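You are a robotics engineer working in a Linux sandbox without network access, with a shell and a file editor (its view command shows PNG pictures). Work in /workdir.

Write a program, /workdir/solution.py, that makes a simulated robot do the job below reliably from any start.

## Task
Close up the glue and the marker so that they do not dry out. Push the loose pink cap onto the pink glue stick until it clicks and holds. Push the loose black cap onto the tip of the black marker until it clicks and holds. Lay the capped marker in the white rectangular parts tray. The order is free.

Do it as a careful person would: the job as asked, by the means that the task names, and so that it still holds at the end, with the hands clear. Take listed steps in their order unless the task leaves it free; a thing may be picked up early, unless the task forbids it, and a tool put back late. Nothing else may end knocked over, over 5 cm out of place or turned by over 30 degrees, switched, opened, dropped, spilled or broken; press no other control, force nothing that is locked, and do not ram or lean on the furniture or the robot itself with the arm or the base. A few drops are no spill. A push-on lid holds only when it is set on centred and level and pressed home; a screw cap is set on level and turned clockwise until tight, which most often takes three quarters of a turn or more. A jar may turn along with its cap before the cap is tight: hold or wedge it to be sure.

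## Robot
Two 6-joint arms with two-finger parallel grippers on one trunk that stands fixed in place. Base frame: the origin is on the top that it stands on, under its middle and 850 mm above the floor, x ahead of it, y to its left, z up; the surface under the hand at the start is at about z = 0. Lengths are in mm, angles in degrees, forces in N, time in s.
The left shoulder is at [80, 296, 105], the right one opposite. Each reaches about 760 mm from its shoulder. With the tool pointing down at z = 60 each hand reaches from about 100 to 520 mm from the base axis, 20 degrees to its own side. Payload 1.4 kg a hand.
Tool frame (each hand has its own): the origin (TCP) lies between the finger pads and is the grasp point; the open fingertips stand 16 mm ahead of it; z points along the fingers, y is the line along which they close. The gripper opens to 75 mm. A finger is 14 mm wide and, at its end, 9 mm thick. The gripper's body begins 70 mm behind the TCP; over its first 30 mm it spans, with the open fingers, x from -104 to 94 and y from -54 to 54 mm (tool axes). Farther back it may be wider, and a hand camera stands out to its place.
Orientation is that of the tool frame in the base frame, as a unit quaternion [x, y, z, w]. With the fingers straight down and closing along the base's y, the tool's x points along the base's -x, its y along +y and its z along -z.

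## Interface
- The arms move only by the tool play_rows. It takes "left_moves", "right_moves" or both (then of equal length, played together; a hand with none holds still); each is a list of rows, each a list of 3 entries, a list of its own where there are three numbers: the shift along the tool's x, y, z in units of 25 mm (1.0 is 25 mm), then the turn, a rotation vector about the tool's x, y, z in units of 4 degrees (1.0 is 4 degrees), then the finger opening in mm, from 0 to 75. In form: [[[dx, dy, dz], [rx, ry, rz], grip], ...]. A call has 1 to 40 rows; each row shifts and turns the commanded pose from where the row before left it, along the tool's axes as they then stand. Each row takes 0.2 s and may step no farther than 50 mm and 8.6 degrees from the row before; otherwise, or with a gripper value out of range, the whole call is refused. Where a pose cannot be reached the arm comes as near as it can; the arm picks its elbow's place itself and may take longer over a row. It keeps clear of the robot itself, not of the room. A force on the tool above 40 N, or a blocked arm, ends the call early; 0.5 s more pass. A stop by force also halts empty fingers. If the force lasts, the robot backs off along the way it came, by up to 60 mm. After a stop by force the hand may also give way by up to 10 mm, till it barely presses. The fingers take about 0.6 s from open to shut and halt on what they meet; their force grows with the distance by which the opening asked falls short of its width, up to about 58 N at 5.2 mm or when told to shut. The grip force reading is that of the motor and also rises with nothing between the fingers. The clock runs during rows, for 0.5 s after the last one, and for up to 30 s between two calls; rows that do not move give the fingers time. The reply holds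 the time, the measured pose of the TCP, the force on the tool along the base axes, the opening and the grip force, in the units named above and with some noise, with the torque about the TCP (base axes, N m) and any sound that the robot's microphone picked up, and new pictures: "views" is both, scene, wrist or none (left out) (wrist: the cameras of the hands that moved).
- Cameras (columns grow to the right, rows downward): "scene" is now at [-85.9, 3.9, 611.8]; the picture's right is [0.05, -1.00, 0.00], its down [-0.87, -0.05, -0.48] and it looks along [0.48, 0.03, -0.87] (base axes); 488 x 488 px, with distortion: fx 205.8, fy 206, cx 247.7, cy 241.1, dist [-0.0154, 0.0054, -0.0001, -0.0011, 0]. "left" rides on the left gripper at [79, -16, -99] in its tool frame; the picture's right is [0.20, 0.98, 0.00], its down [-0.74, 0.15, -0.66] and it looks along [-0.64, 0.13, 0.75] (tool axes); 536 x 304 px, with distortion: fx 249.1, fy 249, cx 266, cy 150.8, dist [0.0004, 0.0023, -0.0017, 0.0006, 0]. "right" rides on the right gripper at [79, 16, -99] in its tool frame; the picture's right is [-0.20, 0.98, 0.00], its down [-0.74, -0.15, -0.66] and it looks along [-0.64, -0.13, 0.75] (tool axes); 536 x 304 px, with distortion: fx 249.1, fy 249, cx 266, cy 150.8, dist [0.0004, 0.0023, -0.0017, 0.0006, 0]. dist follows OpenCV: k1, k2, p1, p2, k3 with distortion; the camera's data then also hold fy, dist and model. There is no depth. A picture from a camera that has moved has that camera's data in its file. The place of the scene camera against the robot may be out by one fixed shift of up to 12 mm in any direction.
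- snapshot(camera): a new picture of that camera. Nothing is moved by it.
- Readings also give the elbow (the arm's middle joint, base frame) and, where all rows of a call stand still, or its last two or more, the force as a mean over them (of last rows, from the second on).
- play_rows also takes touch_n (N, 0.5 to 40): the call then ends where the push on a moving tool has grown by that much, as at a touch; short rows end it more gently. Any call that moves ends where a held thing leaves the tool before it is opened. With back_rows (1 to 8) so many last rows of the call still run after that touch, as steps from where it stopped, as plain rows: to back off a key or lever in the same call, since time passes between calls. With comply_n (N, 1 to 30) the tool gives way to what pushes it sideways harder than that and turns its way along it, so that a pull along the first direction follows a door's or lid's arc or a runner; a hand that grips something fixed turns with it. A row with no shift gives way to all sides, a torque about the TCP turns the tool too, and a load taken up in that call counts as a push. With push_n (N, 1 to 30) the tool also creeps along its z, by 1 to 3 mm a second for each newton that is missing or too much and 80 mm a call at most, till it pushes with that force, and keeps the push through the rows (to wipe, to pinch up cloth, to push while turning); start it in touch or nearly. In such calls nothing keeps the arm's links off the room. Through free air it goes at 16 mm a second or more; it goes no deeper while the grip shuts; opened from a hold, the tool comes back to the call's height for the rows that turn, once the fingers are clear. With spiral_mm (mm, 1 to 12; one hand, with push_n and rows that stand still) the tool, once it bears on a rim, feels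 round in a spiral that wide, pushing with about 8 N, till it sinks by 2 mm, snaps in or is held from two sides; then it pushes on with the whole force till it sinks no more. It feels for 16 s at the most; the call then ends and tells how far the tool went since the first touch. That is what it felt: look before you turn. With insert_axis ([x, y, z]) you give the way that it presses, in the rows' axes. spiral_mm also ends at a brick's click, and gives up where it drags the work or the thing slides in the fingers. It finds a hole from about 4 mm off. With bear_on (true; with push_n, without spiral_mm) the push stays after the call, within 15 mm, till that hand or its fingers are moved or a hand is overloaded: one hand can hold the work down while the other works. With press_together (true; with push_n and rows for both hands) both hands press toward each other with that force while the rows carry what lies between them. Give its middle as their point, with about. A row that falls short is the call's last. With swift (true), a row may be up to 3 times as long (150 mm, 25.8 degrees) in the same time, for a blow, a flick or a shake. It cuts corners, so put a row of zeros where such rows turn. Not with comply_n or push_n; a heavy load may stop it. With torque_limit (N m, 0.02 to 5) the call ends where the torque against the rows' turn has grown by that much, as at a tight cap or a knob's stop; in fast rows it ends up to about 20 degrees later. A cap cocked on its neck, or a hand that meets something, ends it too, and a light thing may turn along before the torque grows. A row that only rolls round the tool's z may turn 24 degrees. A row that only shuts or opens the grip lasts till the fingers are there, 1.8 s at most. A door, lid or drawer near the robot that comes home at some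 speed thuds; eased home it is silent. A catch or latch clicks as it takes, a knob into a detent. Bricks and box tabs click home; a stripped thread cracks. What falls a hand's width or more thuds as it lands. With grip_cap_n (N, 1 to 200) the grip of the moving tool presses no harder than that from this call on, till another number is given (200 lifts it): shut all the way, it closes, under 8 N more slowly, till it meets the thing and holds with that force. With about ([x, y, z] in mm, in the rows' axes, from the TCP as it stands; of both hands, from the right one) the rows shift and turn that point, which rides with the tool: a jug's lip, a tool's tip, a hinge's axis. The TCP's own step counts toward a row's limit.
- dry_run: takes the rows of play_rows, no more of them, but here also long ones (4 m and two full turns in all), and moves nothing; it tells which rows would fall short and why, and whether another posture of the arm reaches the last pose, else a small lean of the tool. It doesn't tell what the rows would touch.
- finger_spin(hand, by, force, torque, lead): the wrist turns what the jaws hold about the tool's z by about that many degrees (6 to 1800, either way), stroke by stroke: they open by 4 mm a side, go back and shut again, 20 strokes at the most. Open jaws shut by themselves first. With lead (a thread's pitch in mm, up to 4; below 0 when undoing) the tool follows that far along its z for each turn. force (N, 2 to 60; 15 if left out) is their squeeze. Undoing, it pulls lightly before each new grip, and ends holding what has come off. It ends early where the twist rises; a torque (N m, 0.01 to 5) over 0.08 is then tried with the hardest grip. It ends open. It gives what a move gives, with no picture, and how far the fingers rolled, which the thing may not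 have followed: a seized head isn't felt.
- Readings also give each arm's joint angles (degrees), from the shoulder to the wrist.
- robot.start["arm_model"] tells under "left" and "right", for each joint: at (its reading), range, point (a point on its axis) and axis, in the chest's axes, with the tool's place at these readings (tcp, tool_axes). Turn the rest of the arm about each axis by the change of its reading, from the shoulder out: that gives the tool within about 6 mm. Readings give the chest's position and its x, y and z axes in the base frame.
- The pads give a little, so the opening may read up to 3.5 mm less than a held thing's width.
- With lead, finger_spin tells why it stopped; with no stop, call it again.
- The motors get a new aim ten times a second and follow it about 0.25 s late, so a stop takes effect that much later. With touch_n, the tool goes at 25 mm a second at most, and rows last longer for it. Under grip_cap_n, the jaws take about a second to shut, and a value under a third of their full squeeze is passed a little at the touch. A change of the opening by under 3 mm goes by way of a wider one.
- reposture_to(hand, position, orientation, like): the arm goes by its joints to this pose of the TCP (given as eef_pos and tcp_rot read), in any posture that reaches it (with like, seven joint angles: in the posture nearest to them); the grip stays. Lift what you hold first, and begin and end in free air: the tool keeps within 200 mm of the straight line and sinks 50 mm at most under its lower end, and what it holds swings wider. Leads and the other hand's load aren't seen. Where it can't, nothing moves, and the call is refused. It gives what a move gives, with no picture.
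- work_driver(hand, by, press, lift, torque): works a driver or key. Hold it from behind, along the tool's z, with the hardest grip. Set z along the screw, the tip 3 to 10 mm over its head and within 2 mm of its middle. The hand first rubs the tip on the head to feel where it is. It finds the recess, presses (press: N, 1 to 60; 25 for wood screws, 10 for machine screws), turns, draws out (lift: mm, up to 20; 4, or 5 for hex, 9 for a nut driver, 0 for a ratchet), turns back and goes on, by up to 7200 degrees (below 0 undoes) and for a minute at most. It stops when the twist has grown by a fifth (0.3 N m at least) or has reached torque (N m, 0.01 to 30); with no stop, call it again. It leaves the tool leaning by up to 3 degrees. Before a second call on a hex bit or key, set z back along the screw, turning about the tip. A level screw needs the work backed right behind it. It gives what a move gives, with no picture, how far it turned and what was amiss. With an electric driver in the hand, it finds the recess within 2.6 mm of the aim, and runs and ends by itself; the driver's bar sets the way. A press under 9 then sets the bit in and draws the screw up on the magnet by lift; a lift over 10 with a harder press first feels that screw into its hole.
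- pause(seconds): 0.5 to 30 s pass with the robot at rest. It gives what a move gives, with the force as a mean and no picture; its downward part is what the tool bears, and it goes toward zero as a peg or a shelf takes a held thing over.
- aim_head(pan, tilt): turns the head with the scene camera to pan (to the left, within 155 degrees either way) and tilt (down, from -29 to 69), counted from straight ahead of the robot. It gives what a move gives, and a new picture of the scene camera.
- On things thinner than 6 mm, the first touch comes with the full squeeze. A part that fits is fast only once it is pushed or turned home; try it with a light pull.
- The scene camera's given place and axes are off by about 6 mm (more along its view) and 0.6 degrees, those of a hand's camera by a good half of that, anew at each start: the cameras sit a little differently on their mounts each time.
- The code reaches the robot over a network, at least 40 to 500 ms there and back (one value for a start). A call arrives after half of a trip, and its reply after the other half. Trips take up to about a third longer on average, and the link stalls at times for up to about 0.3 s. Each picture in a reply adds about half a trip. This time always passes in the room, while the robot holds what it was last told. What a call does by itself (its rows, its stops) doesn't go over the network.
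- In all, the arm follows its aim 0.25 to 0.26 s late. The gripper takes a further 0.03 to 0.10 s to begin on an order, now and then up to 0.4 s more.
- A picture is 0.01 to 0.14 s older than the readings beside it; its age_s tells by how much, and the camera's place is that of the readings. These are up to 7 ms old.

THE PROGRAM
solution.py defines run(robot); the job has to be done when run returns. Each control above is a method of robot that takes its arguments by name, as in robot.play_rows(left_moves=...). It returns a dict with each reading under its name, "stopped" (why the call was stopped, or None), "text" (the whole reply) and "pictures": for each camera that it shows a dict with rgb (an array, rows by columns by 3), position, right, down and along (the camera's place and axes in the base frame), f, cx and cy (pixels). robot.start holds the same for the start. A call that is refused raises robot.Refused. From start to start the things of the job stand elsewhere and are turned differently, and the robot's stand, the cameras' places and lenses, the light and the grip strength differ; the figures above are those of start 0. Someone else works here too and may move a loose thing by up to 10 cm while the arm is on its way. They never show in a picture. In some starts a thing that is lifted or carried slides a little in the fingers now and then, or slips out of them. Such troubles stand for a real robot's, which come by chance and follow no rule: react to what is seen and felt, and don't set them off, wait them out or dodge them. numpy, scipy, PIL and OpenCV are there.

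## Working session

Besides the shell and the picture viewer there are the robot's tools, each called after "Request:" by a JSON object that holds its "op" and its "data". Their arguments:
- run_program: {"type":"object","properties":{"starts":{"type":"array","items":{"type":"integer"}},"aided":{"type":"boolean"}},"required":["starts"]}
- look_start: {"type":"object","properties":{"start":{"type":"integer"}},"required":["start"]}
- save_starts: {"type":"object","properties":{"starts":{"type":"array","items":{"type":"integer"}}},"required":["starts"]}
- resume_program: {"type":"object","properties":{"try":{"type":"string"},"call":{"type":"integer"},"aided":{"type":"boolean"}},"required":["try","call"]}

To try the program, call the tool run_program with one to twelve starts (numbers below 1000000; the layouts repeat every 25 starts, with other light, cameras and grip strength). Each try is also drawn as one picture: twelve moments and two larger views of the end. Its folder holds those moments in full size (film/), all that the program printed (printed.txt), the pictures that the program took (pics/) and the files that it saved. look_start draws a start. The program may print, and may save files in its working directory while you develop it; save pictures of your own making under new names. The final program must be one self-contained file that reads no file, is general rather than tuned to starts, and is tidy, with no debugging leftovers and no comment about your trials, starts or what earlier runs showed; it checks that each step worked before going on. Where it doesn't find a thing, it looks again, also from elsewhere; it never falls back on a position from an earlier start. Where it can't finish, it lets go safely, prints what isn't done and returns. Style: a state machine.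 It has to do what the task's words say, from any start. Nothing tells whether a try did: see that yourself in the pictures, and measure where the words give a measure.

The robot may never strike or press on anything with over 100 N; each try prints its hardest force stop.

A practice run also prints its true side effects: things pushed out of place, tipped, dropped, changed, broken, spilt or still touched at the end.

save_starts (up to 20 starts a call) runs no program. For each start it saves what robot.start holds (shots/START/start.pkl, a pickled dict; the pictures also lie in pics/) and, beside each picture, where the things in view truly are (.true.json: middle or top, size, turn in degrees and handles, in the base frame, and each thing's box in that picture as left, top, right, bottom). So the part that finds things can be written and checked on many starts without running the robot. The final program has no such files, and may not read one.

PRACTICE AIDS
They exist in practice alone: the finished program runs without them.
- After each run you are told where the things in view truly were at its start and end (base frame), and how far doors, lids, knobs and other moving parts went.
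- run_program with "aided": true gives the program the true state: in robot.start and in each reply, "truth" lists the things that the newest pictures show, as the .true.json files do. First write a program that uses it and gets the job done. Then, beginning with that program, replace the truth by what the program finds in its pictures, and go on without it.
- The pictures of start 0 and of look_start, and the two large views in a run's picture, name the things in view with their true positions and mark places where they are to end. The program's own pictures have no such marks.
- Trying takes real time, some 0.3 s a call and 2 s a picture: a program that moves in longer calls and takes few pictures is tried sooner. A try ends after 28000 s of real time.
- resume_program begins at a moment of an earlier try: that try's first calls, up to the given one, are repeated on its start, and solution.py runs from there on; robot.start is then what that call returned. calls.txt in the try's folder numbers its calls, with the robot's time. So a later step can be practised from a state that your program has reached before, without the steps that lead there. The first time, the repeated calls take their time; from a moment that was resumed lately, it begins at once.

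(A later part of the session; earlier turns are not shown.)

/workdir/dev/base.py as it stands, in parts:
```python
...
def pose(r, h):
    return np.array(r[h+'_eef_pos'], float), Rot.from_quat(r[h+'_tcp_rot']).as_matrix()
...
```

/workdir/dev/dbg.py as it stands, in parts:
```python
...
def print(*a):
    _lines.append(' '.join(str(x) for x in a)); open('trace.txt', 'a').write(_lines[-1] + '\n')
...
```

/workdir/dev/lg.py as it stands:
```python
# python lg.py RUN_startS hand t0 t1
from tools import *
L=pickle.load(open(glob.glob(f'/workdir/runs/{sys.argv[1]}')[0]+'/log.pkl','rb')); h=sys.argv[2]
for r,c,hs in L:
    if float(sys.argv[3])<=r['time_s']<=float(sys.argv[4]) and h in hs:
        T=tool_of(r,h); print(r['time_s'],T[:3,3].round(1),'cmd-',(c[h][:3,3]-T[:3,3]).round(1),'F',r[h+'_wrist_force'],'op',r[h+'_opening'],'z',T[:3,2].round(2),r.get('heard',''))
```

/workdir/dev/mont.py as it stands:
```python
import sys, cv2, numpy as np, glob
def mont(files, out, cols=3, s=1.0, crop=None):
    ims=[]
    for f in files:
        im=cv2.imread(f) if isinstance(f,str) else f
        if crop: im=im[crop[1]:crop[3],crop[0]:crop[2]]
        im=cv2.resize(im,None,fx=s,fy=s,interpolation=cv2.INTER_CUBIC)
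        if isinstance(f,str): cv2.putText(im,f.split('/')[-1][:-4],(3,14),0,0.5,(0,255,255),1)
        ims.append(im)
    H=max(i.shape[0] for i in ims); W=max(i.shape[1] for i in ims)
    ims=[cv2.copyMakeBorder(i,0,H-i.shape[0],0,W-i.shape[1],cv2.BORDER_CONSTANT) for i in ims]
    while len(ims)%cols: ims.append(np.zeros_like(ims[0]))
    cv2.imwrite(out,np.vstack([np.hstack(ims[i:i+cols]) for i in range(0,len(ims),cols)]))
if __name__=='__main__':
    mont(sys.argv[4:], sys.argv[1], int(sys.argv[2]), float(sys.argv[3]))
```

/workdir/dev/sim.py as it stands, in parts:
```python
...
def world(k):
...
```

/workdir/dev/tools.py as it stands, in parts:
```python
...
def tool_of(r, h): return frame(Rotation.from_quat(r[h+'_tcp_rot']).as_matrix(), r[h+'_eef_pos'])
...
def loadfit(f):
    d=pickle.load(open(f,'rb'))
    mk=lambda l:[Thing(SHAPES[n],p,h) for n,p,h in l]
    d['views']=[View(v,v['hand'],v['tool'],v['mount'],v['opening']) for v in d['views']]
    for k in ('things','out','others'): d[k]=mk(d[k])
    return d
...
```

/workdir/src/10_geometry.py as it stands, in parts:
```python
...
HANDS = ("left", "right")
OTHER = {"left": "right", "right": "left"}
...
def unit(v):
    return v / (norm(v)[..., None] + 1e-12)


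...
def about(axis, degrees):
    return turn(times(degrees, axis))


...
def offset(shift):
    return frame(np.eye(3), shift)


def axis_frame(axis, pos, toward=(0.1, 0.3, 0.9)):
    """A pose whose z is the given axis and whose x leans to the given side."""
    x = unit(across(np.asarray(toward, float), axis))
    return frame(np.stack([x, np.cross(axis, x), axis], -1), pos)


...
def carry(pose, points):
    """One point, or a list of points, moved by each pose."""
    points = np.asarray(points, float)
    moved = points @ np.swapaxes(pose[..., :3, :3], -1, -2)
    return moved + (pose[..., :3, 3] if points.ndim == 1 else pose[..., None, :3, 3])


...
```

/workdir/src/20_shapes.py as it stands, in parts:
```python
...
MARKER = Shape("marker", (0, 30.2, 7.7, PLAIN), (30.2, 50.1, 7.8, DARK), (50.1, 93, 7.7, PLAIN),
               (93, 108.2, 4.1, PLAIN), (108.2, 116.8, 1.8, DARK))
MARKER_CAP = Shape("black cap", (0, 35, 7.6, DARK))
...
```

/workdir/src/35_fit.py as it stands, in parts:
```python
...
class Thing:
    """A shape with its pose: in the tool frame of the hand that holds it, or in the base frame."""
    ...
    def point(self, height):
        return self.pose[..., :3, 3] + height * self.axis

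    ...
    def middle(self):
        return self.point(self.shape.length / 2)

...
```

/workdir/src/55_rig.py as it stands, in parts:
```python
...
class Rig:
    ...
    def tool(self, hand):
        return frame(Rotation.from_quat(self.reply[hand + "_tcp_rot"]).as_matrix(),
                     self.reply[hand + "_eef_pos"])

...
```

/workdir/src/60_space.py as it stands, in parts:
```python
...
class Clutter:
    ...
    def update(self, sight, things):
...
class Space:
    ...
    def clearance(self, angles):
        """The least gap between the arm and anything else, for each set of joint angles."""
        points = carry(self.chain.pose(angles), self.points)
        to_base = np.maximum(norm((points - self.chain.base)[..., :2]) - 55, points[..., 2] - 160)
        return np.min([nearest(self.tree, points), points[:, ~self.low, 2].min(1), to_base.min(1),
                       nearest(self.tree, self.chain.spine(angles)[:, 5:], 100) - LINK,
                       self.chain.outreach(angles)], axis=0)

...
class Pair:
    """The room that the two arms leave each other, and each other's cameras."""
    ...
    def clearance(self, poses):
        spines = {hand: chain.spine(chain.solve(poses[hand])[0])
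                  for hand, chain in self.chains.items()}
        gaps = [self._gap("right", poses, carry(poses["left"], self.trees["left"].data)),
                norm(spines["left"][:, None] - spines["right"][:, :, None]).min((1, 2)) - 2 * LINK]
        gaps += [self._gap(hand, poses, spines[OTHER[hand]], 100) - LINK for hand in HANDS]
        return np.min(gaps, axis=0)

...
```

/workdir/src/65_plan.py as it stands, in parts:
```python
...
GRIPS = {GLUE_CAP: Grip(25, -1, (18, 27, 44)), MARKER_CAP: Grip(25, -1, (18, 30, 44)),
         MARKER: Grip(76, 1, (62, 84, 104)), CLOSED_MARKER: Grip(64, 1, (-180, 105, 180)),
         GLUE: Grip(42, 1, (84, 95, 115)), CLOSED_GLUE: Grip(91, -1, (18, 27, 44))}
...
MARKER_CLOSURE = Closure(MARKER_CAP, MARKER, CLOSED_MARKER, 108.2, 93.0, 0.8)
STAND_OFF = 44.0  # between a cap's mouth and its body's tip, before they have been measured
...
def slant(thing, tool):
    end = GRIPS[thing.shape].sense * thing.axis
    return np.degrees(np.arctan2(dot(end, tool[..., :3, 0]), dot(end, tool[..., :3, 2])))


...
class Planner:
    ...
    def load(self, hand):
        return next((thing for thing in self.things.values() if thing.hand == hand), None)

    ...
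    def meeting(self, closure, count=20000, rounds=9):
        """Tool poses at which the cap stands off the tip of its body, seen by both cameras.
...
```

```bash
cd /workdir/dev; python tr.py 026 27 | cut -c1-330; cat tools.py; cat t44.py t49.py
```

```text
 | events [b]
PREPARE <s bc0.98(328,197) pc0.98(281,-133) mk0.81(296,133 ax-0.0,1.0) gs0.75(297,44)> | plan [(0.85,mk,left),(1.0,bc,right)]
PICK #3 | plan [(1.0,bc,right)]
PICK #9
MEET | plan 0.68 [([273.,-50.,92.]),([177.,-56.,146.])] [29,102] | forced drop [208. -3. 136.] | ! 84.8 [thud] | !! bc is not in the right hand RECOVER <s bc0.98(215,175)>
EXAMINE | hollow 19 0.0 2.34 #19 | plan [(-7.49,bc,right)] | anyhow 0.82 bc right
PICK #25
SET_DOWN | plan 0.42 [254. 2. 25.] RECOVER <s bc0.98(294,-9)>
EXAMINE | hollow 35 35 2.56 | hollow 37 0.0 1.06 #37 | plan [(0.2,bc,right)] | anyhow 0.11 bc right
PICK | ! 251.6 row 3 (right hand): the force on the tool passed its limit at 49 N (the  | !! a move ended early (row 3 (right hand): the force on the tool passed its limi #39 RECOVER <s>
EXAMINE | hollow 49 35 2.64 | hollow 51 0.0 1.13 #51 | plan [(0.2,bc,right)] | anyhow 0.08 bc right
PICK | ! 320.8 row 4 (right hand): the force on the tool passed its limit at 44 N (the  | !! a move ended early (row 4 (right hand): the force on the tool passed its limi #53 RECOVER <s>
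EXAMINE | hollow 63 35 2.52 | hollow 65 0.0 1.27 #65 | plan [(0.6,bc,right)]
PICK #71
SET_DOWN | plan 0.74 [262. 2. 39.] RECOVER <s bc0.81(315,-31 ax0.8,0.6)>
EXAMINE | !! bc is not where it was expected #86 RECOVER <s>
EXAMINE | !! bc is not where it was expected #101 RECOVER <s>
EXAMINE | hollow 111 35 1.05 #111 | plan [(1.0,bc,right)]
PICK | !! bc is not where it was expected #118 RECOVER <s>
EXAMINE | hollow 128 0.0 3.0 #128 | plan [(-3.76,bc,right)] | anyhow 0.57 bc right
PICK #132
SET_DOWN | plan 0.3 [216. -80. 27.] RECOVER <s bc0.93(250,-95)>
EXAMINE | hollow 142 35 0 | hollow 144 0.0 1.32 #144 | plan [(0.64,bc,right)]
PICK #150
SET_DOWN | plan 0.6 [242. 83. 24.] RECOVER <s bc0.71(278,76)> <s> <s> <s> <l> <r>
EXAMINE | !! bc is not where it was expected #165 RECOVER <s> <s> <s> <s> <l> <r>
EXAMINE | hollow 175 0.0 1.13 #175 | plan [(0.69,bc,right)]
PICK #181
SET_DOWN | plan 0.78 [268. 44. 36.] RECOVER <s bc0.59(288,30)> <s>
EXAMINE | hollow 191 0.0 1.42 #191 | plan [(0.33,bc,right)]
PICK | !! a move ended early (out of reach) RECOVER <s bc0.69(292,32 ax1.0,0.2)> <s> <s> <s> <l> <r gs0.77(336,110)>
EXAMINE | hollow 201 0.0 1.82 #201 | plan [(-3.43,bc,right)] | anyhow 0.5 bc right
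PICK #208
SET_DOWN | plan 0.32 [ 222. -118. 24.] | end TIME
import sys, glob, pickle, json, time
sys.path.insert(0, '/workdir/dev')
from mont import mont
src = ''.join(open(f).read() for f in sorted(glob.glob('/workdir/src/*.py')))
exec(compile(src, 'sol', 'exec'))
np.set_printoptions(precision=2, suppress=True, linewidth=170)
def tool_of(r, h): return frame(Rotation.from_quat(r[h+'_tcp_rot']).as_matrix(), r[h+'_eef_pos'])
def mkview(r, h, mount=None): return View(r['pictures'][h], h, tool_of(r, h), mount, r[h+'_opening'])
def truth(r, name):
    for th in r.get('truth', []):
        if th['name'] == name: return th
def drawfit(F, v, s=3, size=None, gamma=0.8):
    view = F.views[v]; allp = []
    for (vv, t), (points, edges, normals, w) in F.found.items():
        if vv != v or not len(points): continue
        px = view.project(carry(F.placed[t].pose, points), F._eye(F.tools, v))
        good = (np.abs(((px-edges)*normals).sum(1)) < 1.1) & (w > .2)
        allp += list(zip(px, good))
    P = np.array([a[0] for a in allp]) if allp else np.array([[268, 152.]])
    c = (P.min(0)+P.max(0))/2 if size != (536,304) else np.array([268,152.])
    wh = np.array(size if size else np.ptp(P, axis=0)+30).astype(int)
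    o = np.round(c-wh/2).astype(int)
    im = cv2.copyMakeBorder((255*(view.rgb[..., ::-1]/255)**gamma).astype(np.uint8), 300, 300, 300, 300, 0)[o[1]+300:o[1]+300+wh[1], o[0]+300:o[0]+300+wh[0]]
    im = cv2.resize(im, None, fx=s, fy=s, interpolation=cv2.INTER_CUBIC)
    for p, g in allp:
        cv2.circle(im, tuple(int(round(a)) for a in (p-o+.5)*s-.5), 1, (0, 255, 0) if g else (255, 0, 0), -1)
    return im
SHAPES={s.name:s for s in (GLUE,GLUE_CAP,MARKER,MARKER_CAP,CLOSED_GLUE,CLOSED_MARKER,TRAY)}
def loadfit(f):
    d=pickle.load(open(f,'rb'))
    mk=lambda l:[Thing(SHAPES[n],p,h) for n,p,h in l]
    d['views']=[View(v,v['hand'],v['tool'],v['mount'],v['opening']) for v in d['views']]
    for k in ('things','out','others'): d[k]=mk(d[k])
    return d
def refit(d,**k): return Fit(d['views'],d['things'],k.get('doubt',d['doubt']),d['errors'],d['others'])
def zoom(view,centre,size,s=6,lo=None,hi=None):
    im=cv2.getRectSubPix(view.rgb,tuple(size),tuple(map(float,centre)))[...,::-1]
    lo=np.percentile(im,2) if lo is None else lo; hi=np.percentile(im,99.8) if hi is None else hi
    return cv2.resize(((im-lo)/(hi-lo)*255).clip(0,255).astype(np.uint8),None,fx=s,fy=s,interpolation=cv2.INTER_CUBIC)
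from sim import *
rig,things,P,S,T=world(int(sys.argv[1]))
for h in HANDS: setpose(rig,h,PARK[h])
for shape in (MARKER_CAP,GLUE_CAP):
    old=things[shape]
    for pos in ((250,-60),(350,30)):
      for yaw in range(0,360,60):
        th=things[shape]=lying(shape,np.array([*pos,shape.radius]),yaw)
        o='%s %s %d:'%(shape.name,pos,yaw)
        for h in HANDS:
            p=P.grasp(th,h); o+=' %s %.2f sl %.0f'%(h[0],p.margin,slant(th,p.pose))
            if p.margin>ENOUGH:
                held=Thing(shape,inverse(p.pose)@th.pose)
                things[shape]=Thing(shape,axis_frame(unit(across(held.axis,Y)),across(held.point(0),Y),-Z),h)
                t0=time.time(); s=P.setting(h,h); w=Thing(shape,s.pose@things[shape].pose)
                o+=' -> set %.2f tilt %.0f at %s %.0fs'%(s.margin,angle_between(w.axis,Z),w.middle.round(),time.time()-t0)
                things[shape]=th
        print(o,flush=True)
    things[shape]=old
# Monte Carlo: where can a dropped cap be dealt with?
from sim import *
seed=int(sys.argv[1]); rng=np.random.default_rng(seed); t00=time.time()
while time.time()-t00<400:
    k=int(rng.integers(25)); rig,things,P,S,T=world(k)
    for h in HANDS: setpose(rig,h,PARK[h])
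    del things[MARKER]; base=dict(things)
    for rep in range(6):
        things.update(base); shape=(MARKER_CAP,GLUE_CAP)[rng.integers(2)]
        c=np.array([270,20,0]) if shape is MARKER_CAP else things[GLUE].point(0)
        pos=c+np.r_[rng.normal(size=2)*100,0]; kind=rng.choice(3,p=(.7,.15,.15)); yaw=rng.uniform(0,360)
        th=lying(shape,pos+shape.radius*Z,yaw) if kind==0 else Thing(shape,offset(pos))
        if kind==2: th=th.flipped()
        things[shape]=th
        if cKDTree(P._obstacles(shape)).query(th.surface())[0].min()<4 and things[TRAY].distance(th.middle)>-15 or min(norm(pos-ch.base) for ch in rig.chains.values())<80: continue
        o='%d %s %s k%d yaw %.0f:'%(k,shape.name[0],pos[:2].round(),kind,yaw)
        v=max(P.viewing(h,pos,Z,185).margin for h in HANDS); o+=' view %.2f'%v
        ends=[max(P.viewing(h,th.point(z),out,175).margin for h in HANDS) for z,out in (((shape.length,th.axis),(0,-th.axis)) if kind==0 else ((shape.length*(kind==1),Z),))]
        o+=' ends %s'%np.round(ends,2)
        u=max(P.grasp(th,h).margin for h in HANDS); o+=' use %.2f'%u
        a=1
        if u<ENOUGH: a=max(P.grasp(th,h,False).margin for h in HANDS); o+=' any %.2f'%a
        print(o,'BAD' if min(v,max(ends))<ENOUGH or a<0.05 else 'meh' if a<ENOUGH else '',flush=True)
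```

```bash
cd /workdir/dev; python tr.py 026 27 v | grep SET_DOWN | cut -c1-330; for s in 28 31; do python tr.py 026 $s v | grep -A1 SET_DOWN | cut -c1-330; done; cat > /tmp/sd.py <<'E'
import sys; sys.path.insert(0,'/workdir/dev')
from tools import *
run=sys.argv[1]
L=pickle.load(open(f'/workdir/runs/{run}/log.pkl','rb'))
for n in map(int,sys.argv[2:]):
    d=loadfit(f'/workdir/runs/{run}/fit{n:03d}.pkl'); t=d['out'][0]
    print(n,t.shape.name,t.hand,'slant',slant(t,np.eye(4)).round(),'mouth',t.point(0).round(1),'axis',t.axis)
prev={}
for r,c,hs in L:
    for h in hs:
        op=r[h+'_opening']
        if h in prev and prev[h]<27 and op>prev[h]+8 and r['time_s']>15:
            T=tool_of(r,h); print('release',r['time_s'],h,T[:3,3].round(1),'x',T[:3,0].round(2),'y',T[:3,1].round(2),'z',T[:3,2].round(2),r.get('heard'))
        prev[h]=op
E
python /tmp/sd.py 026_start27 25 71 132 150 181
```

```text
SET_DOWN | plan 0.42 [254. 2. 25.] l2.4/0.7 l2.5/-0.2 l1.9/1.0 l1.6/2.6 l2.0/2.7 l0.5/7.4 l0.3/10.3 RECOVER <s bc0.98(294,-9)>
SET_DOWN | plan 0.74 [262. 2. 39.] l0.5/5.1 l0.3/7.8 RECOVER <s bc0.81(315,-31 ax0.8,0.6)>
SET_DOWN | plan 0.3 [216. -80. 27.] l1.8/0.8 l1.3/2.2 l2.4/0.2 l1.8/2.0 l1.5/1.1 l0.7/8.4 l0.4/14.0 RECOVER <s bc0.93(250,-95)>
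SET_DOWN | plan 0.6 [242. 83. 24.] l0.8/0.9 l1.7/0.6 l1.4/0.6 l2.5/2.1 l0.4/4.9 l0.2/6.2 RECOVER <s bc0.71(278,76)> <s> <s> <s> <l> <r>
SET_DOWN | plan 0.78 [268. 44. 36.] l0.3/2.5 l0.5/4.1 RECOVER <s bc0.59(288,30)> <s>
SET_DOWN | plan 0.32 [ 222. -118. 24.] | end TIME
SET_DOWN | plan 0.62 [246. 54. 22.] l2.4/0.9 l1.6/1.0 l1.8/1.5 l1.0/3.2 l0.7/8.3 l0.3/12.8 RECOVER <s bc0.91(254,39 ax-0.6,-0.8)>
EXAMINE | #26 r0:48/29 | #27 r0:37/22 | #28 r0:88/53 | #29 r0:88/53 | #30 r0:70/42 | #31 r0:32/19 | #32 r0:33/20 | #33 r0:72/43 | #34 r0:77/46 | #35 r0:87/52 | hollow 35 0.0 1.46 | plan [(0.69,bc,right)]
--
SET_DOWN | plan 0.76 [251. 35. 37.] l2.0/0.8 l1.2/1.6 l0.4/4.9 l0.2/6.7 RECOVER <s bc0.89(274,12)>
EXAMINE | #41 r0:72/43 | #42 r0:32/19 | #43 r0:25/15 | #44 r0:33/20 | #45 r0:52/31 | #46 r0:55/33 | #47 r0:42/25 | #48 r0:72/43 | #49 r0:95/57 | #50 r0:77/46 | hollow 50 35 1.38 | plan [(0.97,bc,right)]
25 black cap right slant 124.0 mouth [25.8 -1.4 -2.7] axis [-0.83 -0.    0.56]
71 black cap right slant 60.0 mouth [20.7 -0.2 33.4] axis [-0.87 -0.   -0.49]
132 black cap right slant 124.0 mouth [20.4  0.3 -0.1] axis [-0.83 -0.02  0.56]
150 black cap right slant 71.0 mouth [25.9  0.3 26.8] axis [-0.94  0.01 -0.33]
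181 black cap right slant 57.0 mouth [16.6  0.6 31.8] axis [-0.84 -0.02 -0.55]
release 84.8 right [208.4  -4.8 134.9] x [ 0.67 -0.73  0.11] y [-0.65 -0.65 -0.39] z [ 0.36  0.2  -0.91] thud
release 185.2 right [255.7   2.3  26.3] x [ 0.98 -0.16  0.13] y [-0.16 -0.99  0.02] z [ 0.13 -0.04 -0.99] None
release 441.5 right [264.7   3.4  50.1] x [-0.57 -0.34 -0.75] y [-0.51  0.86  0.  ] z [ 0.64  0.38 -0.67] None
release 623.2 right [215.8 -82.4  27.4] x [ 0.96 -0.26  0.02] y [-0.26 -0.96  0.01] z [ 0.02 -0.02 -1.  ] None
release 742.2 right [243.5  77.4  30.1] x [0.88 0.   0.47] y [-0.01 -1.    0.02] z [ 0.47 -0.02 -0.88] None
release 1006.3 right [268.2  46.1  46.6] x [-0.61 -0.33 -0.72] y [-0.47  0.88 -0.01] z [ 0.64  0.33 -0.69] None
```

```bash
cd /workdir/dev; cat t46.py; for s in 28 29 31 32; do echo "== $s"; python tr.py 026 $s | cut -c1-230; done
```

```text
from sim import *
def hold(shape,h,sl,depth):
    g=GRIPS[shape]; end=about(Y,sl)@Z; ax=g.sense*end
    return Thing(shape,axis_frame(ax,depth*Z-g.station*ax,-Z),h)
def rep(P,rig,cl,tag):
    t0=time.time(); p=P.meeting(cl); cap,body=P.things[cl.cap],P.things[cl.body]
    op={cap.hand:2*cap.shape.radius,OTHER[cap.hand]:2*body.shape.radius if body.hand else 75}
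    pair=Pair(rig,op); ps={h:p.pose[h][None] for h in HANDS}
    tgt=carry(p.pose[cap.hand],cap.point(0))
    print(tag,'margin %.2f gap %.0f'%(p.margin,pair.clearance(ps)[0]),'elev',[round(float(unit(carry(p.pose[h],pair.eyes[h])-tgt)[2]),2) for h in HANDS],'%.0fs'%(time.time()-t0),flush=True)
for k in map(int,sys.argv[1:]):
    rig,things,P,S,T=world(k); base=dict(things)
    for sl in (27,48):
        things.update(base); things[GLUE_CAP]=hold(GLUE_CAP,'right',sl,8); rep(P,rig,GLUE_CLOSURE,f'{k} glue {sl} {things[GLUE].middle.round()}')
    for sl,ms in ((30,84),(30,102),(48,100)):
        things.update(base); things[MARKER_CAP]=hold(MARKER_CAP,'right',sl,8); things[MARKER]=hold(MARKER,'left',ms,11); rep(P,rig,MARKER_CLOSURE,f'{k} marker {sl} {ms}')
== 28
 | events [p]
PREPARE <s pc0.98(266,-195) bc0.93(320,139) mk0.76(283,75 ax0.0,1.0) gs0.71(274,-86)> | plan [(0.93,mk,left),(1.0,bc,right)]
PICK #3 | plan [(1.0,bc,right)]
PICK #8
MEET | plan 0.84 [([297.,74.,91.]),([295.,-11.,173.])] [29,93] #11 SLIDE_ON #18 PRESS | ! 138.0 [snap] #19
LAY | plan 0.86 [518. 138. 28.] | spare 8.6 #22 | plan [(1.0,pc,right)]
PICK #26
MEET | plan 1.0 [([206.,-9.,140.]),([271.,-89.,162.])] [30] | forced drop [ 245. -112. 148.] | ! 214.8 [thud] | !! pc is not in the right hand RECOVER <s pc0.94(241,-116) CM0.89(539,149 ax-0.6,-0.8)>
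EXAMINE | hollow 36 37 0.94 #36 | plan [(0.72,pc,right)]
PICK #41
MEET | plan 1.0 [([176.,-15.,113.]),([274.,-91.,162.])] [33] #42 SLIDE_ON #47 PRESS | ! 346.1 [snap] #48 RECOVER <s CG0.89(277,-89)> | end DONE
== 29
 | events [c]
PREPARE <s pc0.99(273,-154) bc0.93(323,183) gs0.76(159,27) mk0.75(290,118 ax-0.0,1.0)> | plan [(0.93,mk,left),(1.0,bc,right)]
PICK #3 | plan [(1.0,bc,right)]
PICK | ! 37.8 [thud] | ! 39.0 row 3 (left hand): the held thing left the tool; the commanded pose is no | !! a move ended early (row 3 (left hand): the held thing left the tool; the comm RECOVER | !! mk is not in the left hand REC
EXAMINE | hollow 13 35 0.83 #13 | plan [(0.86,mk,left),(1.0,bc,right)]
PICK #17 | plan [(1.0,bc,right)]
PICK | ! 88.0 row 7 (left hand): the held thing left the tool; the commanded pose is no | !! a move ended early (row 7 (left hand): the held thing left the tool; the comm RECOVER | !! mk is not in the left hand RECOVER <s mk0.68(3
EXAMINE | hollow 27 35 0.98 #27 | plan [(0.77,mk,left),(1.0,bc,right)]
PICK #31 | plan [(1.0,bc,right)]
PICK #36
MEET | plan 1.0 [([334.,-82.,87.]),([ 245.,-125.,155.])] [24,93] #39 SLIDE_ON #44 PRESS | ! 225.9 [snap] #45
LAY | plan 0.91 [545. 48. 27.] | forced drop [443. -2. 118.] | ! 249.7 [thud] | !! CM is not in the left hand RECOVER <s CM0.52(444,0 ax-0.6,-0.8)> <s> | plan [(-1.9,CM,left)] | plan [(1.0,CM,right)]
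PICK #50
LAY | plan 0.87 [545. 52. 30.] | spare 3.9 #59 | plan [(1.0,pc,right)]
PICK #63
MEET | plan 1.0 [([ 75.,105.,139.]),([154.,25.,162.])] [29] #64 SLIDE_ON #69 PRESS | ! 401.8 [snap] #70 RECOVER <s CG0.89(161,28) CM0.78(561,60 ax-1.0,0.1)> | end DONE
== 31
 | events [b,p]
PREPARE <s bc0.95(328,200) pc0.92(276,-134) gs0.80(306,-23) mk0.65(293,135 ax-0.0,1.0)> | plan [(0.93,mk,left),(1.0,bc,right)]
PICK #3 | plan [(1.0,bc,right)]
PICK #8
MEET | plan 1.0 [([247.,48.,88.]),([165.,16.,169.])] [28,93] | forced drop [198. 50. 153.] | ! 74.0 [thud] | !! bc is not in the right hand RECOVER <s bc0.86(216,42 ax-0.9,0.5)>
EXAMINE | hollow 18 35 2.26 | hollow 20 0.0 1.29 #20 | plan [(-0.76,bc,right)] | anyhow 0.36 bc right
PICK #25
SET_DOWN | plan 0.62 [246. 54. 22.] RECOVER <s bc0.91(254,39 ax-0.6,-0.8)>
EXAMINE | hollow 35 0.0 1.46 #35 | plan [(0.69,bc,right)]
PICK #40
SET_DOWN | plan 0.76 [251. 35. 37.] RECOVER <s bc0.89(274,12)>
EXAMINE | hollow 50 35 1.38 #50 | plan [(0.97,bc,right)]
PICK #55
MEET | plan 1.0 [([397.,56.,84.]),([280.,68.,82.])] [31,93] #57 SLIDE_ON #65 PRESS | ! 388.6 [snap] #66
LAY | plan 0.88 [547. 143. 26.] | spare 10.0 #69 | plan [(1.0,pc,right)]
PICK #73
MEET | plan 1.0 [([228.,50.,143.]),([304.,-25.,161.])] [28] | forced drop [272. -67. 146.] | ! 463.4 [thud] | !! pc is not in the right hand RECOVER <s pc0.94(183,-178) CM0.77(564,155 ax-0.7,-0.8)>
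EXAMINE | hollow 83 37 0.87 #83 | plan [(0.55,pc,right)]
PICK #88
MEET | plan 0.97 [([191.,-36.,141.]),([305.,-25.,164.])] [17] #89 SLIDE_ON #95 PRESS | ! 597.8 [snap] #96 RECOVER <s CG0.88(308,-24)> | end DONE
== 32
 | events [c,m]
PREPARE <s pc0.92(266,-122) bc0.90(319,206) gs0.73(196,32) mk0.67(285,144 ax0.0,1.0)> | plan [(0.93,mk,left),(1.0,bc,right)]
PICK #3 | plan [(1.0,bc,right)]
PICK #15
MEET | plan 0.84 [([224.,131.,123.]),([140.,94.,190.])] [27,94] | !! the left hand has no free way RECOVER <s>
MEET | plan 0.84 [([287.,18.,89.]),([194.,7.,155.])] [27,94] #17 SLIDE_ON #23 PRESS | ! 136.6 [snap] #24
LAY | plan 0.91 [549. 169. 26.] | forced drop [432. 121. 117.] | !! CM is not in the left hand RECOVER <s CM0.70(425,157 ax-0.9,-0.3)> | plan [(0.96,CM,left)]
PICK #28
LAY | plan 0.91 [560. 175. 29.] | !! a move ended early (out of reach) #29 RECOVER <s>
LAY | plan 0.9 [559. 175. 28.] | ! 238.7 row 4 (left hand): the held thing left the tool; the commanded pose is n | !! a move ended early (row 4 (left hand): the held thing left the tool; the comm #35 RECOVER | !! CM is not in the
PICK #40
LAY | plan 0.82 [559. 178. 27.] | spare 8.2 #43 | plan [(1.0,pc,right)]
PICK #48
MEET | plan 0.99 [([175.,149.,147.]),([193.,32.,163.])] [33] #50 SLIDE_ON #55 PRESS | ! 389.4 [snap] #56 RECOVER <s CG0.90(198,32) CM0.79(569,180 ax-0.9,0.4)> | end DONE
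```

```bash
cd /workdir/dev; python lg.py 026_start27 right 428 446 | cut -c1-200; echo; python lg.py 026_start27 right 993 1010 | cut -c1-200; python - <<'E'
import sys; sys.path.insert(0,'/workdir/dev')
from tools import *
for n in (66,67,68,69,70,71,176,177,178,179,180,181):
    d=loadfit(f'/workdir/runs/026_start27/fit{n:03d}.pkl'); t=d['out'][0]; v=d['views'][0]
    print(n,t.hand,t.middle.round(1),t.axis,'err',d['out_errors']['right'],'tool',v.tool[:3,3].round(),v.tool[:3,2])
E
```

```text
434.7 [232.6 -19.3  58.6] cmd- [7.6 7.9 4.5] F [-0.4, -1.3, 1.5] op 14.5 z [ 0.59  0.36 -0.72] 
436.3 [262.3  -0.5  50.7] cmd- [ 8.4 10.1  7.7] F [-4.8, -4.0, 5.2] op 14.6 z [ 0.64  0.37 -0.67] 
437.3 [263.7   2.3  51.3] cmd- [7.1 9.7 8. ] F [-1.8, -2.8, -0.5] op 14.5 z [ 0.64  0.38 -0.67] 
438.3 [263.6   2.7  50.8] cmd- [7.2 9.3 6.5] F [-2.8, -4.4, 5.1] op 14.5 z [ 0.64  0.38 -0.67] 
439.3 [263.8   2.9  50.5] cmd- [7.  9.1 4.8] F [-2.0, -0.8, 7.8] op 14.5 z [ 0.64  0.38 -0.67] 
440.3 [264.2   3.   50.9] cmd- [6.6 9.  6.4] F [-1.5, 1.8, 3.7] op 14.5 z [ 0.64  0.38 -0.66] 
441.5 [264.7   3.4  50.1] cmd- [6.1 8.6 7.2] F [-0.5, -0.7, 1.0] op 37.5 z [ 0.64  0.38 -0.67] 
443.6 [166.9 -57.6  87.7] cmd- [5.6 5.6 0.1] F [0.8, 1.4, 1.0] op 37.5 z [ 0.6   0.36 -0.71] 

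998.5 [238.6  23.   53.6] cmd- [6.9 9.8 6.3] F [-0.3, 0.4, 1.1] op 14.7 z [ 0.61  0.3  -0.73] 
1000.1 [265.8  41.5  46.4] cmd- [ 9.5 12.4  9.5] F [-2.1, -2.4, 1.4] op 14.7 z [ 0.64  0.32 -0.7 ] 
1001.0 [269.5  47.3  47.6] cmd- [7.9 9.2 9.7] F [1.0, 3.1, 1.2] op 14.7 z [ 0.65  0.33 -0.69] 
1002.0 [268.3  46.5  47.6] cmd- [7.6 6.9 9.4] F [0.8, 2.3, -1.9] op 14.7 z [ 0.64  0.33 -0.69] 
1003.1 [268.4  45.9  47.3] cmd- [7.5 7.5 7.7] F [-0.1, 2.0, 2.5] op 14.7 z [ 0.64  0.33 -0.69] 
1004.0 [268.8  46.1  46.8] cmd- [7.1 7.3 6.2] F [-0.4, 2.0, 4.1] op 14.7 z [ 0.64  0.33 -0.69] 
1005.0 [269.1  46.3  47. ] cmd- [6.8 7.1 8. ] F [-0.9, -0.5, -0.1] op 14.7 z [ 0.64  0.34 -0.69] 
1006.3 [268.2  46.1  46.6] cmd- [7.7 7.3 8.4] F [-1.3, -2.3, -1.2] op 37.7 z [ 0.64  0.33 -0.69] 
1008.5 [169.9 -10.3  83.1] cmd- [6.2 7.1 3.9] F [0.5, 3.3, -0.2] op 37.7 z [ 0.6   0.31 -0.74] 
66 None [287.9   3.8   7.6] [-1.    0.05  0.  ] err [ 5.1  -4.41  0.28 -0.62 -1.9  -0.29] tool [241.  -1. 130.] [ 0.48 -0.05 -0.87]
67 None [285.6   3.5   7.6] [-1.    0.05  0.  ] err [ 9.    1.03 -1.15  0.12  0.74  0.12] tool [249.  10.  54.] [ 0.5  -0.01 -0.86]
68 None [284.2   2.6   7.6] [-1.    0.06  0.  ] err [ 5.6   3.65 -1.38  0.16  0.95  0.11] tool [263.   4.  31.] [ 0.55 -0.03 -0.83]
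69 None [283.    2.    7.6] [-1.    0.05  0.  ] err [ 4.81  2.53 -0.86  0.14  1.28  0.06] tool [264.   4.  31.] [ 0.55 -0.02 -0.84]
70 None [282.1   1.4   7.6] [-1.    0.05  0.  ] err [ 3.7   2.29 -0.15  0.1   0.67  0.04] tool [265.   4.  30.] [ 0.56 -0.03 -0.83]
71 right [ 5.4 -0.3 24.8] [-0.87 -0.   -0.49] err [0. 0. 0. 0. 0. 0.] tool [243.   1. 131.] [ 0.49 -0.05 -0.87]
176 None [271.1  85.5   7.6] [-1.   -0.07  0.  ] err [ 9.08 -6.6  -3.06 -0.92 -1.02 -0.55] tool [229.  78. 126.] [ 0.45 -0.02 -0.89]
177 None [268.6  85.9   7.7] [-1.   -0.09  0.  ] err [ 9.83 -1.51 -3.85 -0.13  0.39 -0.09] tool [230.  90.  58.] [ 0.49  0.05 -0.87]
178 None [267.3  85.4   7.7] [-1.   -0.08  0.  ] err [ 5.34  2.01 -3.73  0.08 -0.28  0.11] tool [244.  86.  31.] [ 0.51  0.05 -0.86]
179 None [266.1  85.    7.7] [-1.   -0.08  0.  ] err [ 4.68  1.64 -1.84 -0.03  0.88  0.03] tool [247.  86.  30.] [ 0.49  0.03 -0.87]
180 None [265.2  84.6   7.7] [-1.   -0.08  0.  ] err [ 3.62  1.47 -1.76 -0.04  0.93  0.03] tool [247.  86.  30.] [ 0.52  0.05 -0.85]
181 right [ 2.   0.3 22.2] [-0.84 -0.02 -0.55] err [ 0.  0. -0. -0.  0. -0.] tool [230.  78. 127.] [ 0.46 -0.01 -0.89]
```

```bash
cd /workdir/dev; cat > t50.py <<'E'
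from sim import *
def hold(shape,h,sl,depth):
    g=GRIPS[shape]; end=about(Y,sl)@Z; ax=g.sense*end
    return Thing(shape,axis_frame(ax,depth*Z-g.station*ax,-Z),h)
def rep(P,rig,cl,tag):
    t0=time.time(); p=P.meeting(cl); cap,body=P.things[cl.cap],P.things[cl.body]
    op={cap.hand:2*cap.shape.radius,OTHER[cap.hand]:2*body.shape.radius if body.hand else 75}
    pair=Pair(rig,op); ps={h:p.pose[h][None] for h in HANDS}
    tgt=carry(p.pose[cap.hand],cap.point(0))
    st={cap.hand:(p.pose[cap.hand]@offset(-cap.axis*(STAND_OFF+body.shape.length-cl.seat)))[None],body.hand:ps[body.hand]}
    print(tag,'margin %.2f gap %.0f seated %.0f'%(p.margin,pair.clearance(ps)[0],pair.clearance(st)[0]),'elev',[round(float(unit(carry(p.pose[h],pair.eyes[h])-tgt)[2]),2) for h in HANDS],[ (p.pose[h][:3,3].round(),p.pose[h][:3,2].round(1)) for h in HANDS],'%.0fs'%(time.time()-t0),flush=True)
for k in map(int,sys.argv[1:]):
    rig,things,P,S,T=world(k); base=dict(things)
    for sl,ms in ((30,93),(50,93),(58,93),(66,93),(58,80),(58,102),(-44,93),(75,93),(90,93)):
        things.update(base); things[MARKER_CAP]=hold(MARKER_CAP,'right',sl,12); things[MARKER]=hold(MARKER,'left',ms,11); rep(P,rig,MARKER_CLOSURE,f'{k} marker {sl} {ms}')
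E
export OMP_NUM_THREADS=1; python t50.py 2 > /tmp/a.txt & python t50.py 5 > /tmp/b.txt; wait; cat /tmp/a.txt /tmp/b.txt | sed 's/array//g'
```

```text
2 marker 30 93 margin 1.00 gap 45 seated 27 elev [0.65, 0.41] [(([407., -29.,  86.]), ([-0.2, -0.8, -0.6])), (([309., -66., 146.]), ([ 0.5,  0.6, -0.6]))] 5s
2 marker 50 93 margin 0.93 gap 45 seated 12 elev [0.9, 0.78] [(([338., -75., 118.]), ([-0.1, -0.6, -0.8])), (([233., -28.,  96.]), ([ 0.8, -0.1, -0.6]))] 5s
2 marker 58 93 margin 0.92 gap 41 seated 12 elev [0.99, 0.74] [(([323., 134.,  81.]), ([ 0. , -0.3, -1. ])), (([207., 133.,  82.]), ([ 0.5,  0.5, -0.7]))] 5s
2 marker 66 93 margin 0.72 gap 43 seated 21 elev [0.49, 0.61] [(([243., 103.,  90.]), ([ 0.8, -0.1, -0.6])), (([311., 134., 177.]), ([ 0.1,  0.5, -0.8]))] 5s
2 marker 58 80 margin 1.00 gap 45 seated 26 elev [0.78, 0.69] [(([217., -83.,  85.]), ([-0.5, -0.4, -0.8])), (([108., -94., 130.]), ([ 0.2,  0.5, -0.8]))] 5s
2 marker 58 102 margin 0.71 gap 44 seated 24 elev [0.49, 0.28] [(([335., 130.,  80.]), ([-0.2, -0.9, -0.4])), (([226., 146., 117.]), ([ 0.6,  0.6, -0.5]))] 5s
2 marker -44 93 margin 1.00 gap 45 seated 26 elev [0.6, 0.64] [(([390.,  62.,  86.]), ([-0.1, -0.8, -0.5])), (([296.,  21., 146.]), ([ 0.4,  0.8, -0.5]))] 7s
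2 marker 75 93 margin 0.74 gap 45 seated 27 elev [0.4, 0.26] [(([203.,   8.,  86.]), ([ 0. , -1. , -0.3])), (([ 96., -18., 118.]), ([ 0.1,  0.9, -0.5]))] 5s
2 marker 90 93 margin 0.57 gap 45 seated 28 elev [0.39, 0.32] [(([308., -19., 121.]), ([-0.5, -0.8, -0.2])), (([208.,  25., 104.]), ([ 0.6,  0.7, -0.4]))] 5s
5 marker 30 93 margin 1.00 gap 45 seated 27 elev [0.57, 0.36] [(([ 289., -105.,   89.]), ([-0.4, -0.7, -0.5])), (([ 209., -135.,  175.]), ([ 0.4,  0.6, -0.7]))] 5s
5 marker 50 93 margin 0.93 gap 45 seated 12 elev [0.9, 0.79] [(([259.,  75.,  89.]), ([-0.2, -0.5, -0.9])), (([154.,  46., 131.]), ([ 0.3,  0.5, -0.8]))] 5s
5 marker 58 93 margin 0.87 gap 41 seated 12 elev [0.88, 0.87] [(([286.,  83.,  84.]), ([-0.2, -0.5, -0.8])), (([176.,  75., 119.]), ([ 0.3,  0.3, -0.9]))] 5s
5 marker 66 93 margin 0.72 gap 37 seated 19 elev [0.94, 0.57] [(([340.,  38.,  93.]), ([-0.2, -0.4, -0.9])), (([229.,  26., 120.]), ([ 0.2,  0.7, -0.7]))] 5s
5 marker 58 80 margin 1.00 gap 45 seated 26 elev [0.68, 0.83] [(([ 227., -123.,   83.]), ([-0.4, -0.7, -0.6])), (([ 117., -134.,  124.]), ([ 0.2,  0.4, -0.9]))] 4s
5 marker 58 102 margin 0.69 gap 45 seated 24 elev [0.47, 0.29] [(([360.,  87.,  79.]), ([ 0.1, -0.9, -0.3])), (([251.,  67., 111.]), ([ 0.4,  0.8, -0.5]))] 5s
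5 marker -44 93 margin 1.00 gap 45 seated 26 elev [0.61, 0.56] [(([348.,  38.,  84.]), ([ 0.4, -0.8, -0.5])), (([280., -47., 133.]), ([-0. ,  0.9, -0.4]))] 5s
5 marker 75 93 margin 0.72 gap 45 seated 27 elev [0.34, 0.28] [(([219., 106., 141.]), ([ 0.1, -1. , -0.2])), (([119.,  74., 186.]), ([-0. ,  0.8, -0.5]))] 5s
5 marker 90 93 margin 0.57 gap 45 seated 28 elev [0.43, 0.22] [(([403.,  56.,  98.]), ([-0.3, -0.9, -0.3])), (([293.,  74.,  96.]), ([ 0.3,  0.9, -0.4]))] 4s
```

```bash
cd /workdir/dev; for d in ../runs/02[2-5]_*; do r=$(basename $d); python tr.py ${r%_*} ${r#*start} 2>/dev/null | grep "^MEET" | grep -E "\[(4[5-9]|[5-9][0-9]),[0-9]+\]" | sed "s/^/$r /" | cut -c1-260; done; for d in ../runs/02[2-5]_*; do r=$(basename $d); echo $r $(grep -c thud $d/trace.txt) $(grep -c "not in the" $d/trace.txt) $(grep -c "^RECOVER" $d/trace.txt) $(tail -1 $d/trace.txt | cut -c1-40); done; grep -n "GRIPS = " -A3 ../bak/src_02[2-4]/65_plan.py | cut -c1-170
```

```text
022_start30 1 0 0 found right [('pink cap', 0.77, [246.0
022_start37 0 0 0 plan black cap right 0.12
022_start44 0 0 0 examined black cap [308. 49. 8.] [0.2
022_start51 0 0 0 found scene [('pink cap', 0.98, [222.0
023_start10 0 3 15 end FAILED
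023_start11 0 0 1 end DONE
023_start12 0 0 1 end DONE
023_start13 0 0 1 end DONE
023_start14 0 0 1 end DONE
023_start15 0 0 1 end DONE
023_start4 0 0 1 end DONE
023_start9 2 2 17 end FAILED
024_start10 0 0 1 end DONE
024_start16 0 0 1 end DONE
024_start17 1 1 4 end DONE
024_start18 0 0 1 end DONE
024_start19 0 0 1 end DONE
024_start20 0 0 1 end DONE
024_start21 0 0 1 end DONE
024_start9 0 1 9 end TIME
025_start22 2 2 14 end FAILED
025_start23 2 3 13 end DONE
025_start24 3 3 24 end TIME
025_start25 1 2 11 end DONE
025_start26 2 2 13 end TIME
17:GRIPS = {GLUE_CAP: Grip(25, -1, (18, 27, 68)), MARKER_CAP: Grip(25, -1, (18, 30, 78)),
18-         MARKER: Grip(76, 1, (62, 84, 104)), CLOSED_MARKER: Grip(64, 1, (-180, 105, 180)),
19-         GLUE: Grip(42, 1, (84, 95, 115)), CLOSED_GLUE: Grip(91, -1, (18, 27, 68))}
20-
```

```bash
cd /workdir/dev; for a in "024 17" "025 22" "025 23" "025 24" "025 25" "025 26"; do echo "== $a"; python tr.py $a | grep -v "^PREPARE" | cut -c1-200 | head -16; done
```

```text
== 024 17

PICK #3 | plan [(1.0,bc,right)]
PICK #8
MEET | plan 0.74 [([297.,-59.,87.]),([191.,-43.,124.])] [28,103] | ! 80.7 row 10 (left hand): the held thing left the tool; the commanded pose is n | !! a move ended early (row 10 (left hand): the hel
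PICK #13
MEET | plan 0.64 [([385.,-24.,129.]),([276.,-19.,145.])] [28,105] #16 SLIDE_ON #24 PRESS | ! 205.8 [snap] #25
LAY | plan 0.94 [423. 223. 26.] | spare -1.2 #28 | plan [(1.0,pc,right)]
PICK #33
MEET | plan 1.0 [([238.,76.,138.]),([335.,57.,165.])] [31] #35 SLIDE_ON #58 PRESS | ! 441.4 [snap] #59 RECOVER <s CG0.98(342,62) CM0.91(458,212 ax-1.0,0.1)> | end DONE
== 025 22

PICK | !! mk is not where it was expected #6 RECOVER <s mk0.71(243,73 ax0.8,0.6)> | plan [(0.82,mk,left),(1.0,bc,right)]
PICK #10 | plan [(1.0,bc,right)]
PICK #15
MEET | plan 1.0 [([389.,104.,91.]),([387.,-1.,153.])] [30,84] | forced drop bc [378. 18. 145.] | ! 117.7 [thud] | !! bc is not in the right hand RECOVER <s bc0.71(337,122 ax0.7,0.7)>
EXAMINE | hollow 25 0.0 1.38 #25 | plan [(0.84,bc,right)]
PICK #31
SET_DOWN | plan 0.47 [282. 41. 38.] RECOVER <s bc0.94(279,23)>
EXAMINE | hollow 47 35 1.14 #47 | plan [(1.0,bc,right)]
PICK #51
MEET | plan 1.0 [([350.,112.,103.]),([236.,92.,115.])] [30,84] #54 SLIDE_ON #62 PRESS | ! 334.6 [snap] #63
LAY | plan 0.81 [548. 144. 31.] | spare 1.1 #66 | plan [(0.97,pc,right)]
PICK #71
MEET | plan 1.0 [([148.,-8.,142.]),([ 180.,-111.,163.])] [25] | forced drop pc [ 189. -130. 156.] | ! 435.0 [thud] | !! pc is not in the right hand RECOVER <s CM0.78(579,150 ax-0.7,0.7) pc0.54(136,-23
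EXAMINE | hollow 81 37 1.57 #81 | plan [(-9.81,pc,right)] | plan [(-9.81,pc,left)] | anyhow 0.58 pc left
PICK | !! the left hand has no free way RECOVER <s>
== 025 23

PICK #4 | plan [(1.0,bc,right)]
PICK #22
MEET | plan 0.84 [([255.,28.,95.]),([172.,14.,155.])] [31,92] | forced drop bc [188. 41. 147.] | ! 90.0 [thud] | !! bc is not in the right hand RECOVER <s bc0.86(57,47)>
EXAMINE | hollow 32 35 1.03 #32 | plan [(0.38,bc,right)]
PICK | !! bc is not where it was expected #39 RECOVER <s>
EXAMINE | hollow 49 35 0.99 #49 | plan [(0.35,bc,right)]
PICK | !! bc is not where it was expected #56 RECOVER <s> <s>
EXAMINE | hollow 66 35 1.21 #66 | plan [(0.34,bc,right)]
PICK | !! bc is not where it was expected #73 RECOVER <s> <s> <s> <s> <l> <r>
EXAMINE | hollow 88 35 0.86 #88 | plan [(0.35,bc,right)]
PICK | !! bc is not where it was expected #95 RECOVER <s bc0.41(51,45 ax-1.0,0.0)> <s>
EXAMINE | hollow 105 35 1.12 #105 | plan [(0.29,bc,right)] | anyhow 0.31 bc right
PICK | !! bc is not where it was expected #112 RECOVER <s> <s>
EXAMINE | hollow 122 0.0 1.16 #122 | plan [(-0.24,bc,right)] | anyhow 0.24 bc right
PICK #132
== 025 24

PICK #3 | plan [(1.0,bc,right)]
PICK #9
MEET | plan 0.58 [([281.,-10.,91.]),([198.,-17.,170.])] [30,101] | forced drop bc [212. 11. 158.] | ! 90.3 [thud,thud] | !! bc is not in the right hand RECOVER <s gs0.73(174,45)> <s> <s bc0.36(564,-44
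EXAMINE | !! bc cannot be seen from close by RECOVER <s> <s> <s> <s> <l> <r>
EXAMINE | !! bc cannot be seen from close by RECOVER <s> <s> <s> <s> <l> <r>
EXAMINE | !! bc cannot be seen from close by RECOVER <s> <s> <s> <s> <l> <r>
EXAMINE | !! bc cannot be seen from close by RECOVER <s> <s> <s> <s> <l> <r>
EXAMINE | !! bc cannot be seen from close by RECOVER <s> <s> <s> <s> <l> <r>
EXAMINE | !! bc cannot be seen from close by RECOVER <s> <s> <s> <s> <l> <r>
EXAMINE | !! bc cannot be seen from close by RECOVER | ! 329.9 row 15 (left hand): the held thing left the tool; the commanded pose is  | !! a move ended early (row 15 (left hand): the held thing left
EXAMINE | !! bc is not where it was expected #17 RECOVER <s> <s> <s> <s> <l> <r>
EXAMINE | !! bc is not where it was expected #25 RECOVER <s> <s> <s> <s> <l> <r>
EXAMINE | !! bc is not where it was expected #33 RECOVER <s> <s> <s> <s> <l> <r bc0.49(153,65 ax0.0,1.0)>
EXAMINE | !! bc is not where it was expected #41 RECOVER <s> <s> <s> <s> <l> <r>
EXAMINE | !! bc is not where it was expected #49
== 025 25

PICK #3 | plan [(1.0,bc,right)]
PICK #7
MEET | plan 0.74 [([275.,-90.,96.]),([ 169.,-101.,124.])] [32,93] | forced drop bc [191. -57. 121.] | !! bc is not in the right hand RECOVER <s bc0.76(236,110 ax0.3,1.0)>
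EXAMINE | hollow 17 0.0 1.23 #17 | plan [(0.85,bc,right)]
PICK #22
SET_DOWN | plan 0.82 [264. 39. 22.] RECOVER <s bc0.93(273,45 ax-1.0,-0.1)>
EXAMINE | hollow 32 35 0 | hollow 34 0.0 1.42 #34 | plan [(0.82,bc,right)]
PICK #39
SET_DOWN | plan 0.83 [273. 43. 19.] RECOVER <s bc0.93(279,49)>
EXAMINE | hollow 53 35 0 | hollow 55 0.0 1.32 #55 | plan [(0.82,bc,right)]
PICK #60
SET_DOWN | plan 0.81 [263. 54. 22.] RECOVER <s bc0.97(272,57 ax-1.0,-0.1)>
EXAMINE | hollow 70 35 2.44 | hollow 72 0.0 1.43 #72 | plan [(0.81,bc,right)]
PICK #76
SET_DOWN | plan 0.81 [257. 23. 21.] RECOVER <s>
== 025 26

PICK #3 | plan [(0.96,bc,right)]
PICK #9
MEET | plan 0.78 [([246.,-59.,108.]),([152.,-64.,175.])] [37,100] | forced drop bc [178. -19. 161.] | ! 93.0 [thud,thud] | !! bc is not in the right hand RECOVER <s bc0.86(107,-9 ax-0.7,0.7)>
EXAMINE | hollow 19 35 1.23 | hollow 21 0.0 1.76 #21 | plan [(-1.37,bc,right)] | anyhow 0.84 bc right
PICK #25
SET_DOWN | plan 0.42 [213. -56. 21.] RECOVER <s bc1.00(221,-57 ax-1.0,0.3)>
EXAMINE | hollow 35 35 0 | hollow 37 0.0 1.47 #37 | plan [(0.69,bc,right)]
PICK #41
SET_DOWN | plan 0.6 [232. -31. 21.] RECOVER <s bc0.91(245,-30 ax1.0,-0.1)>
EXAMINE | hollow 51 0.0 1.42 #51 | plan [(0.69,bc,right)]
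PICK #55
SET_DOWN | plan 0.83 [299. 28. 24.] RECOVER <s bc0.88(287,42 ax-0.6,0.8)>
EXAMINE | hollow 65 35 1.86 | hollow 67 0.0 1.39 #67 | plan [(0.84,bc,right)]
PICK #71
SET_DOWN | plan 0.82 [301. 38. 21.] RECOVER <s>
```

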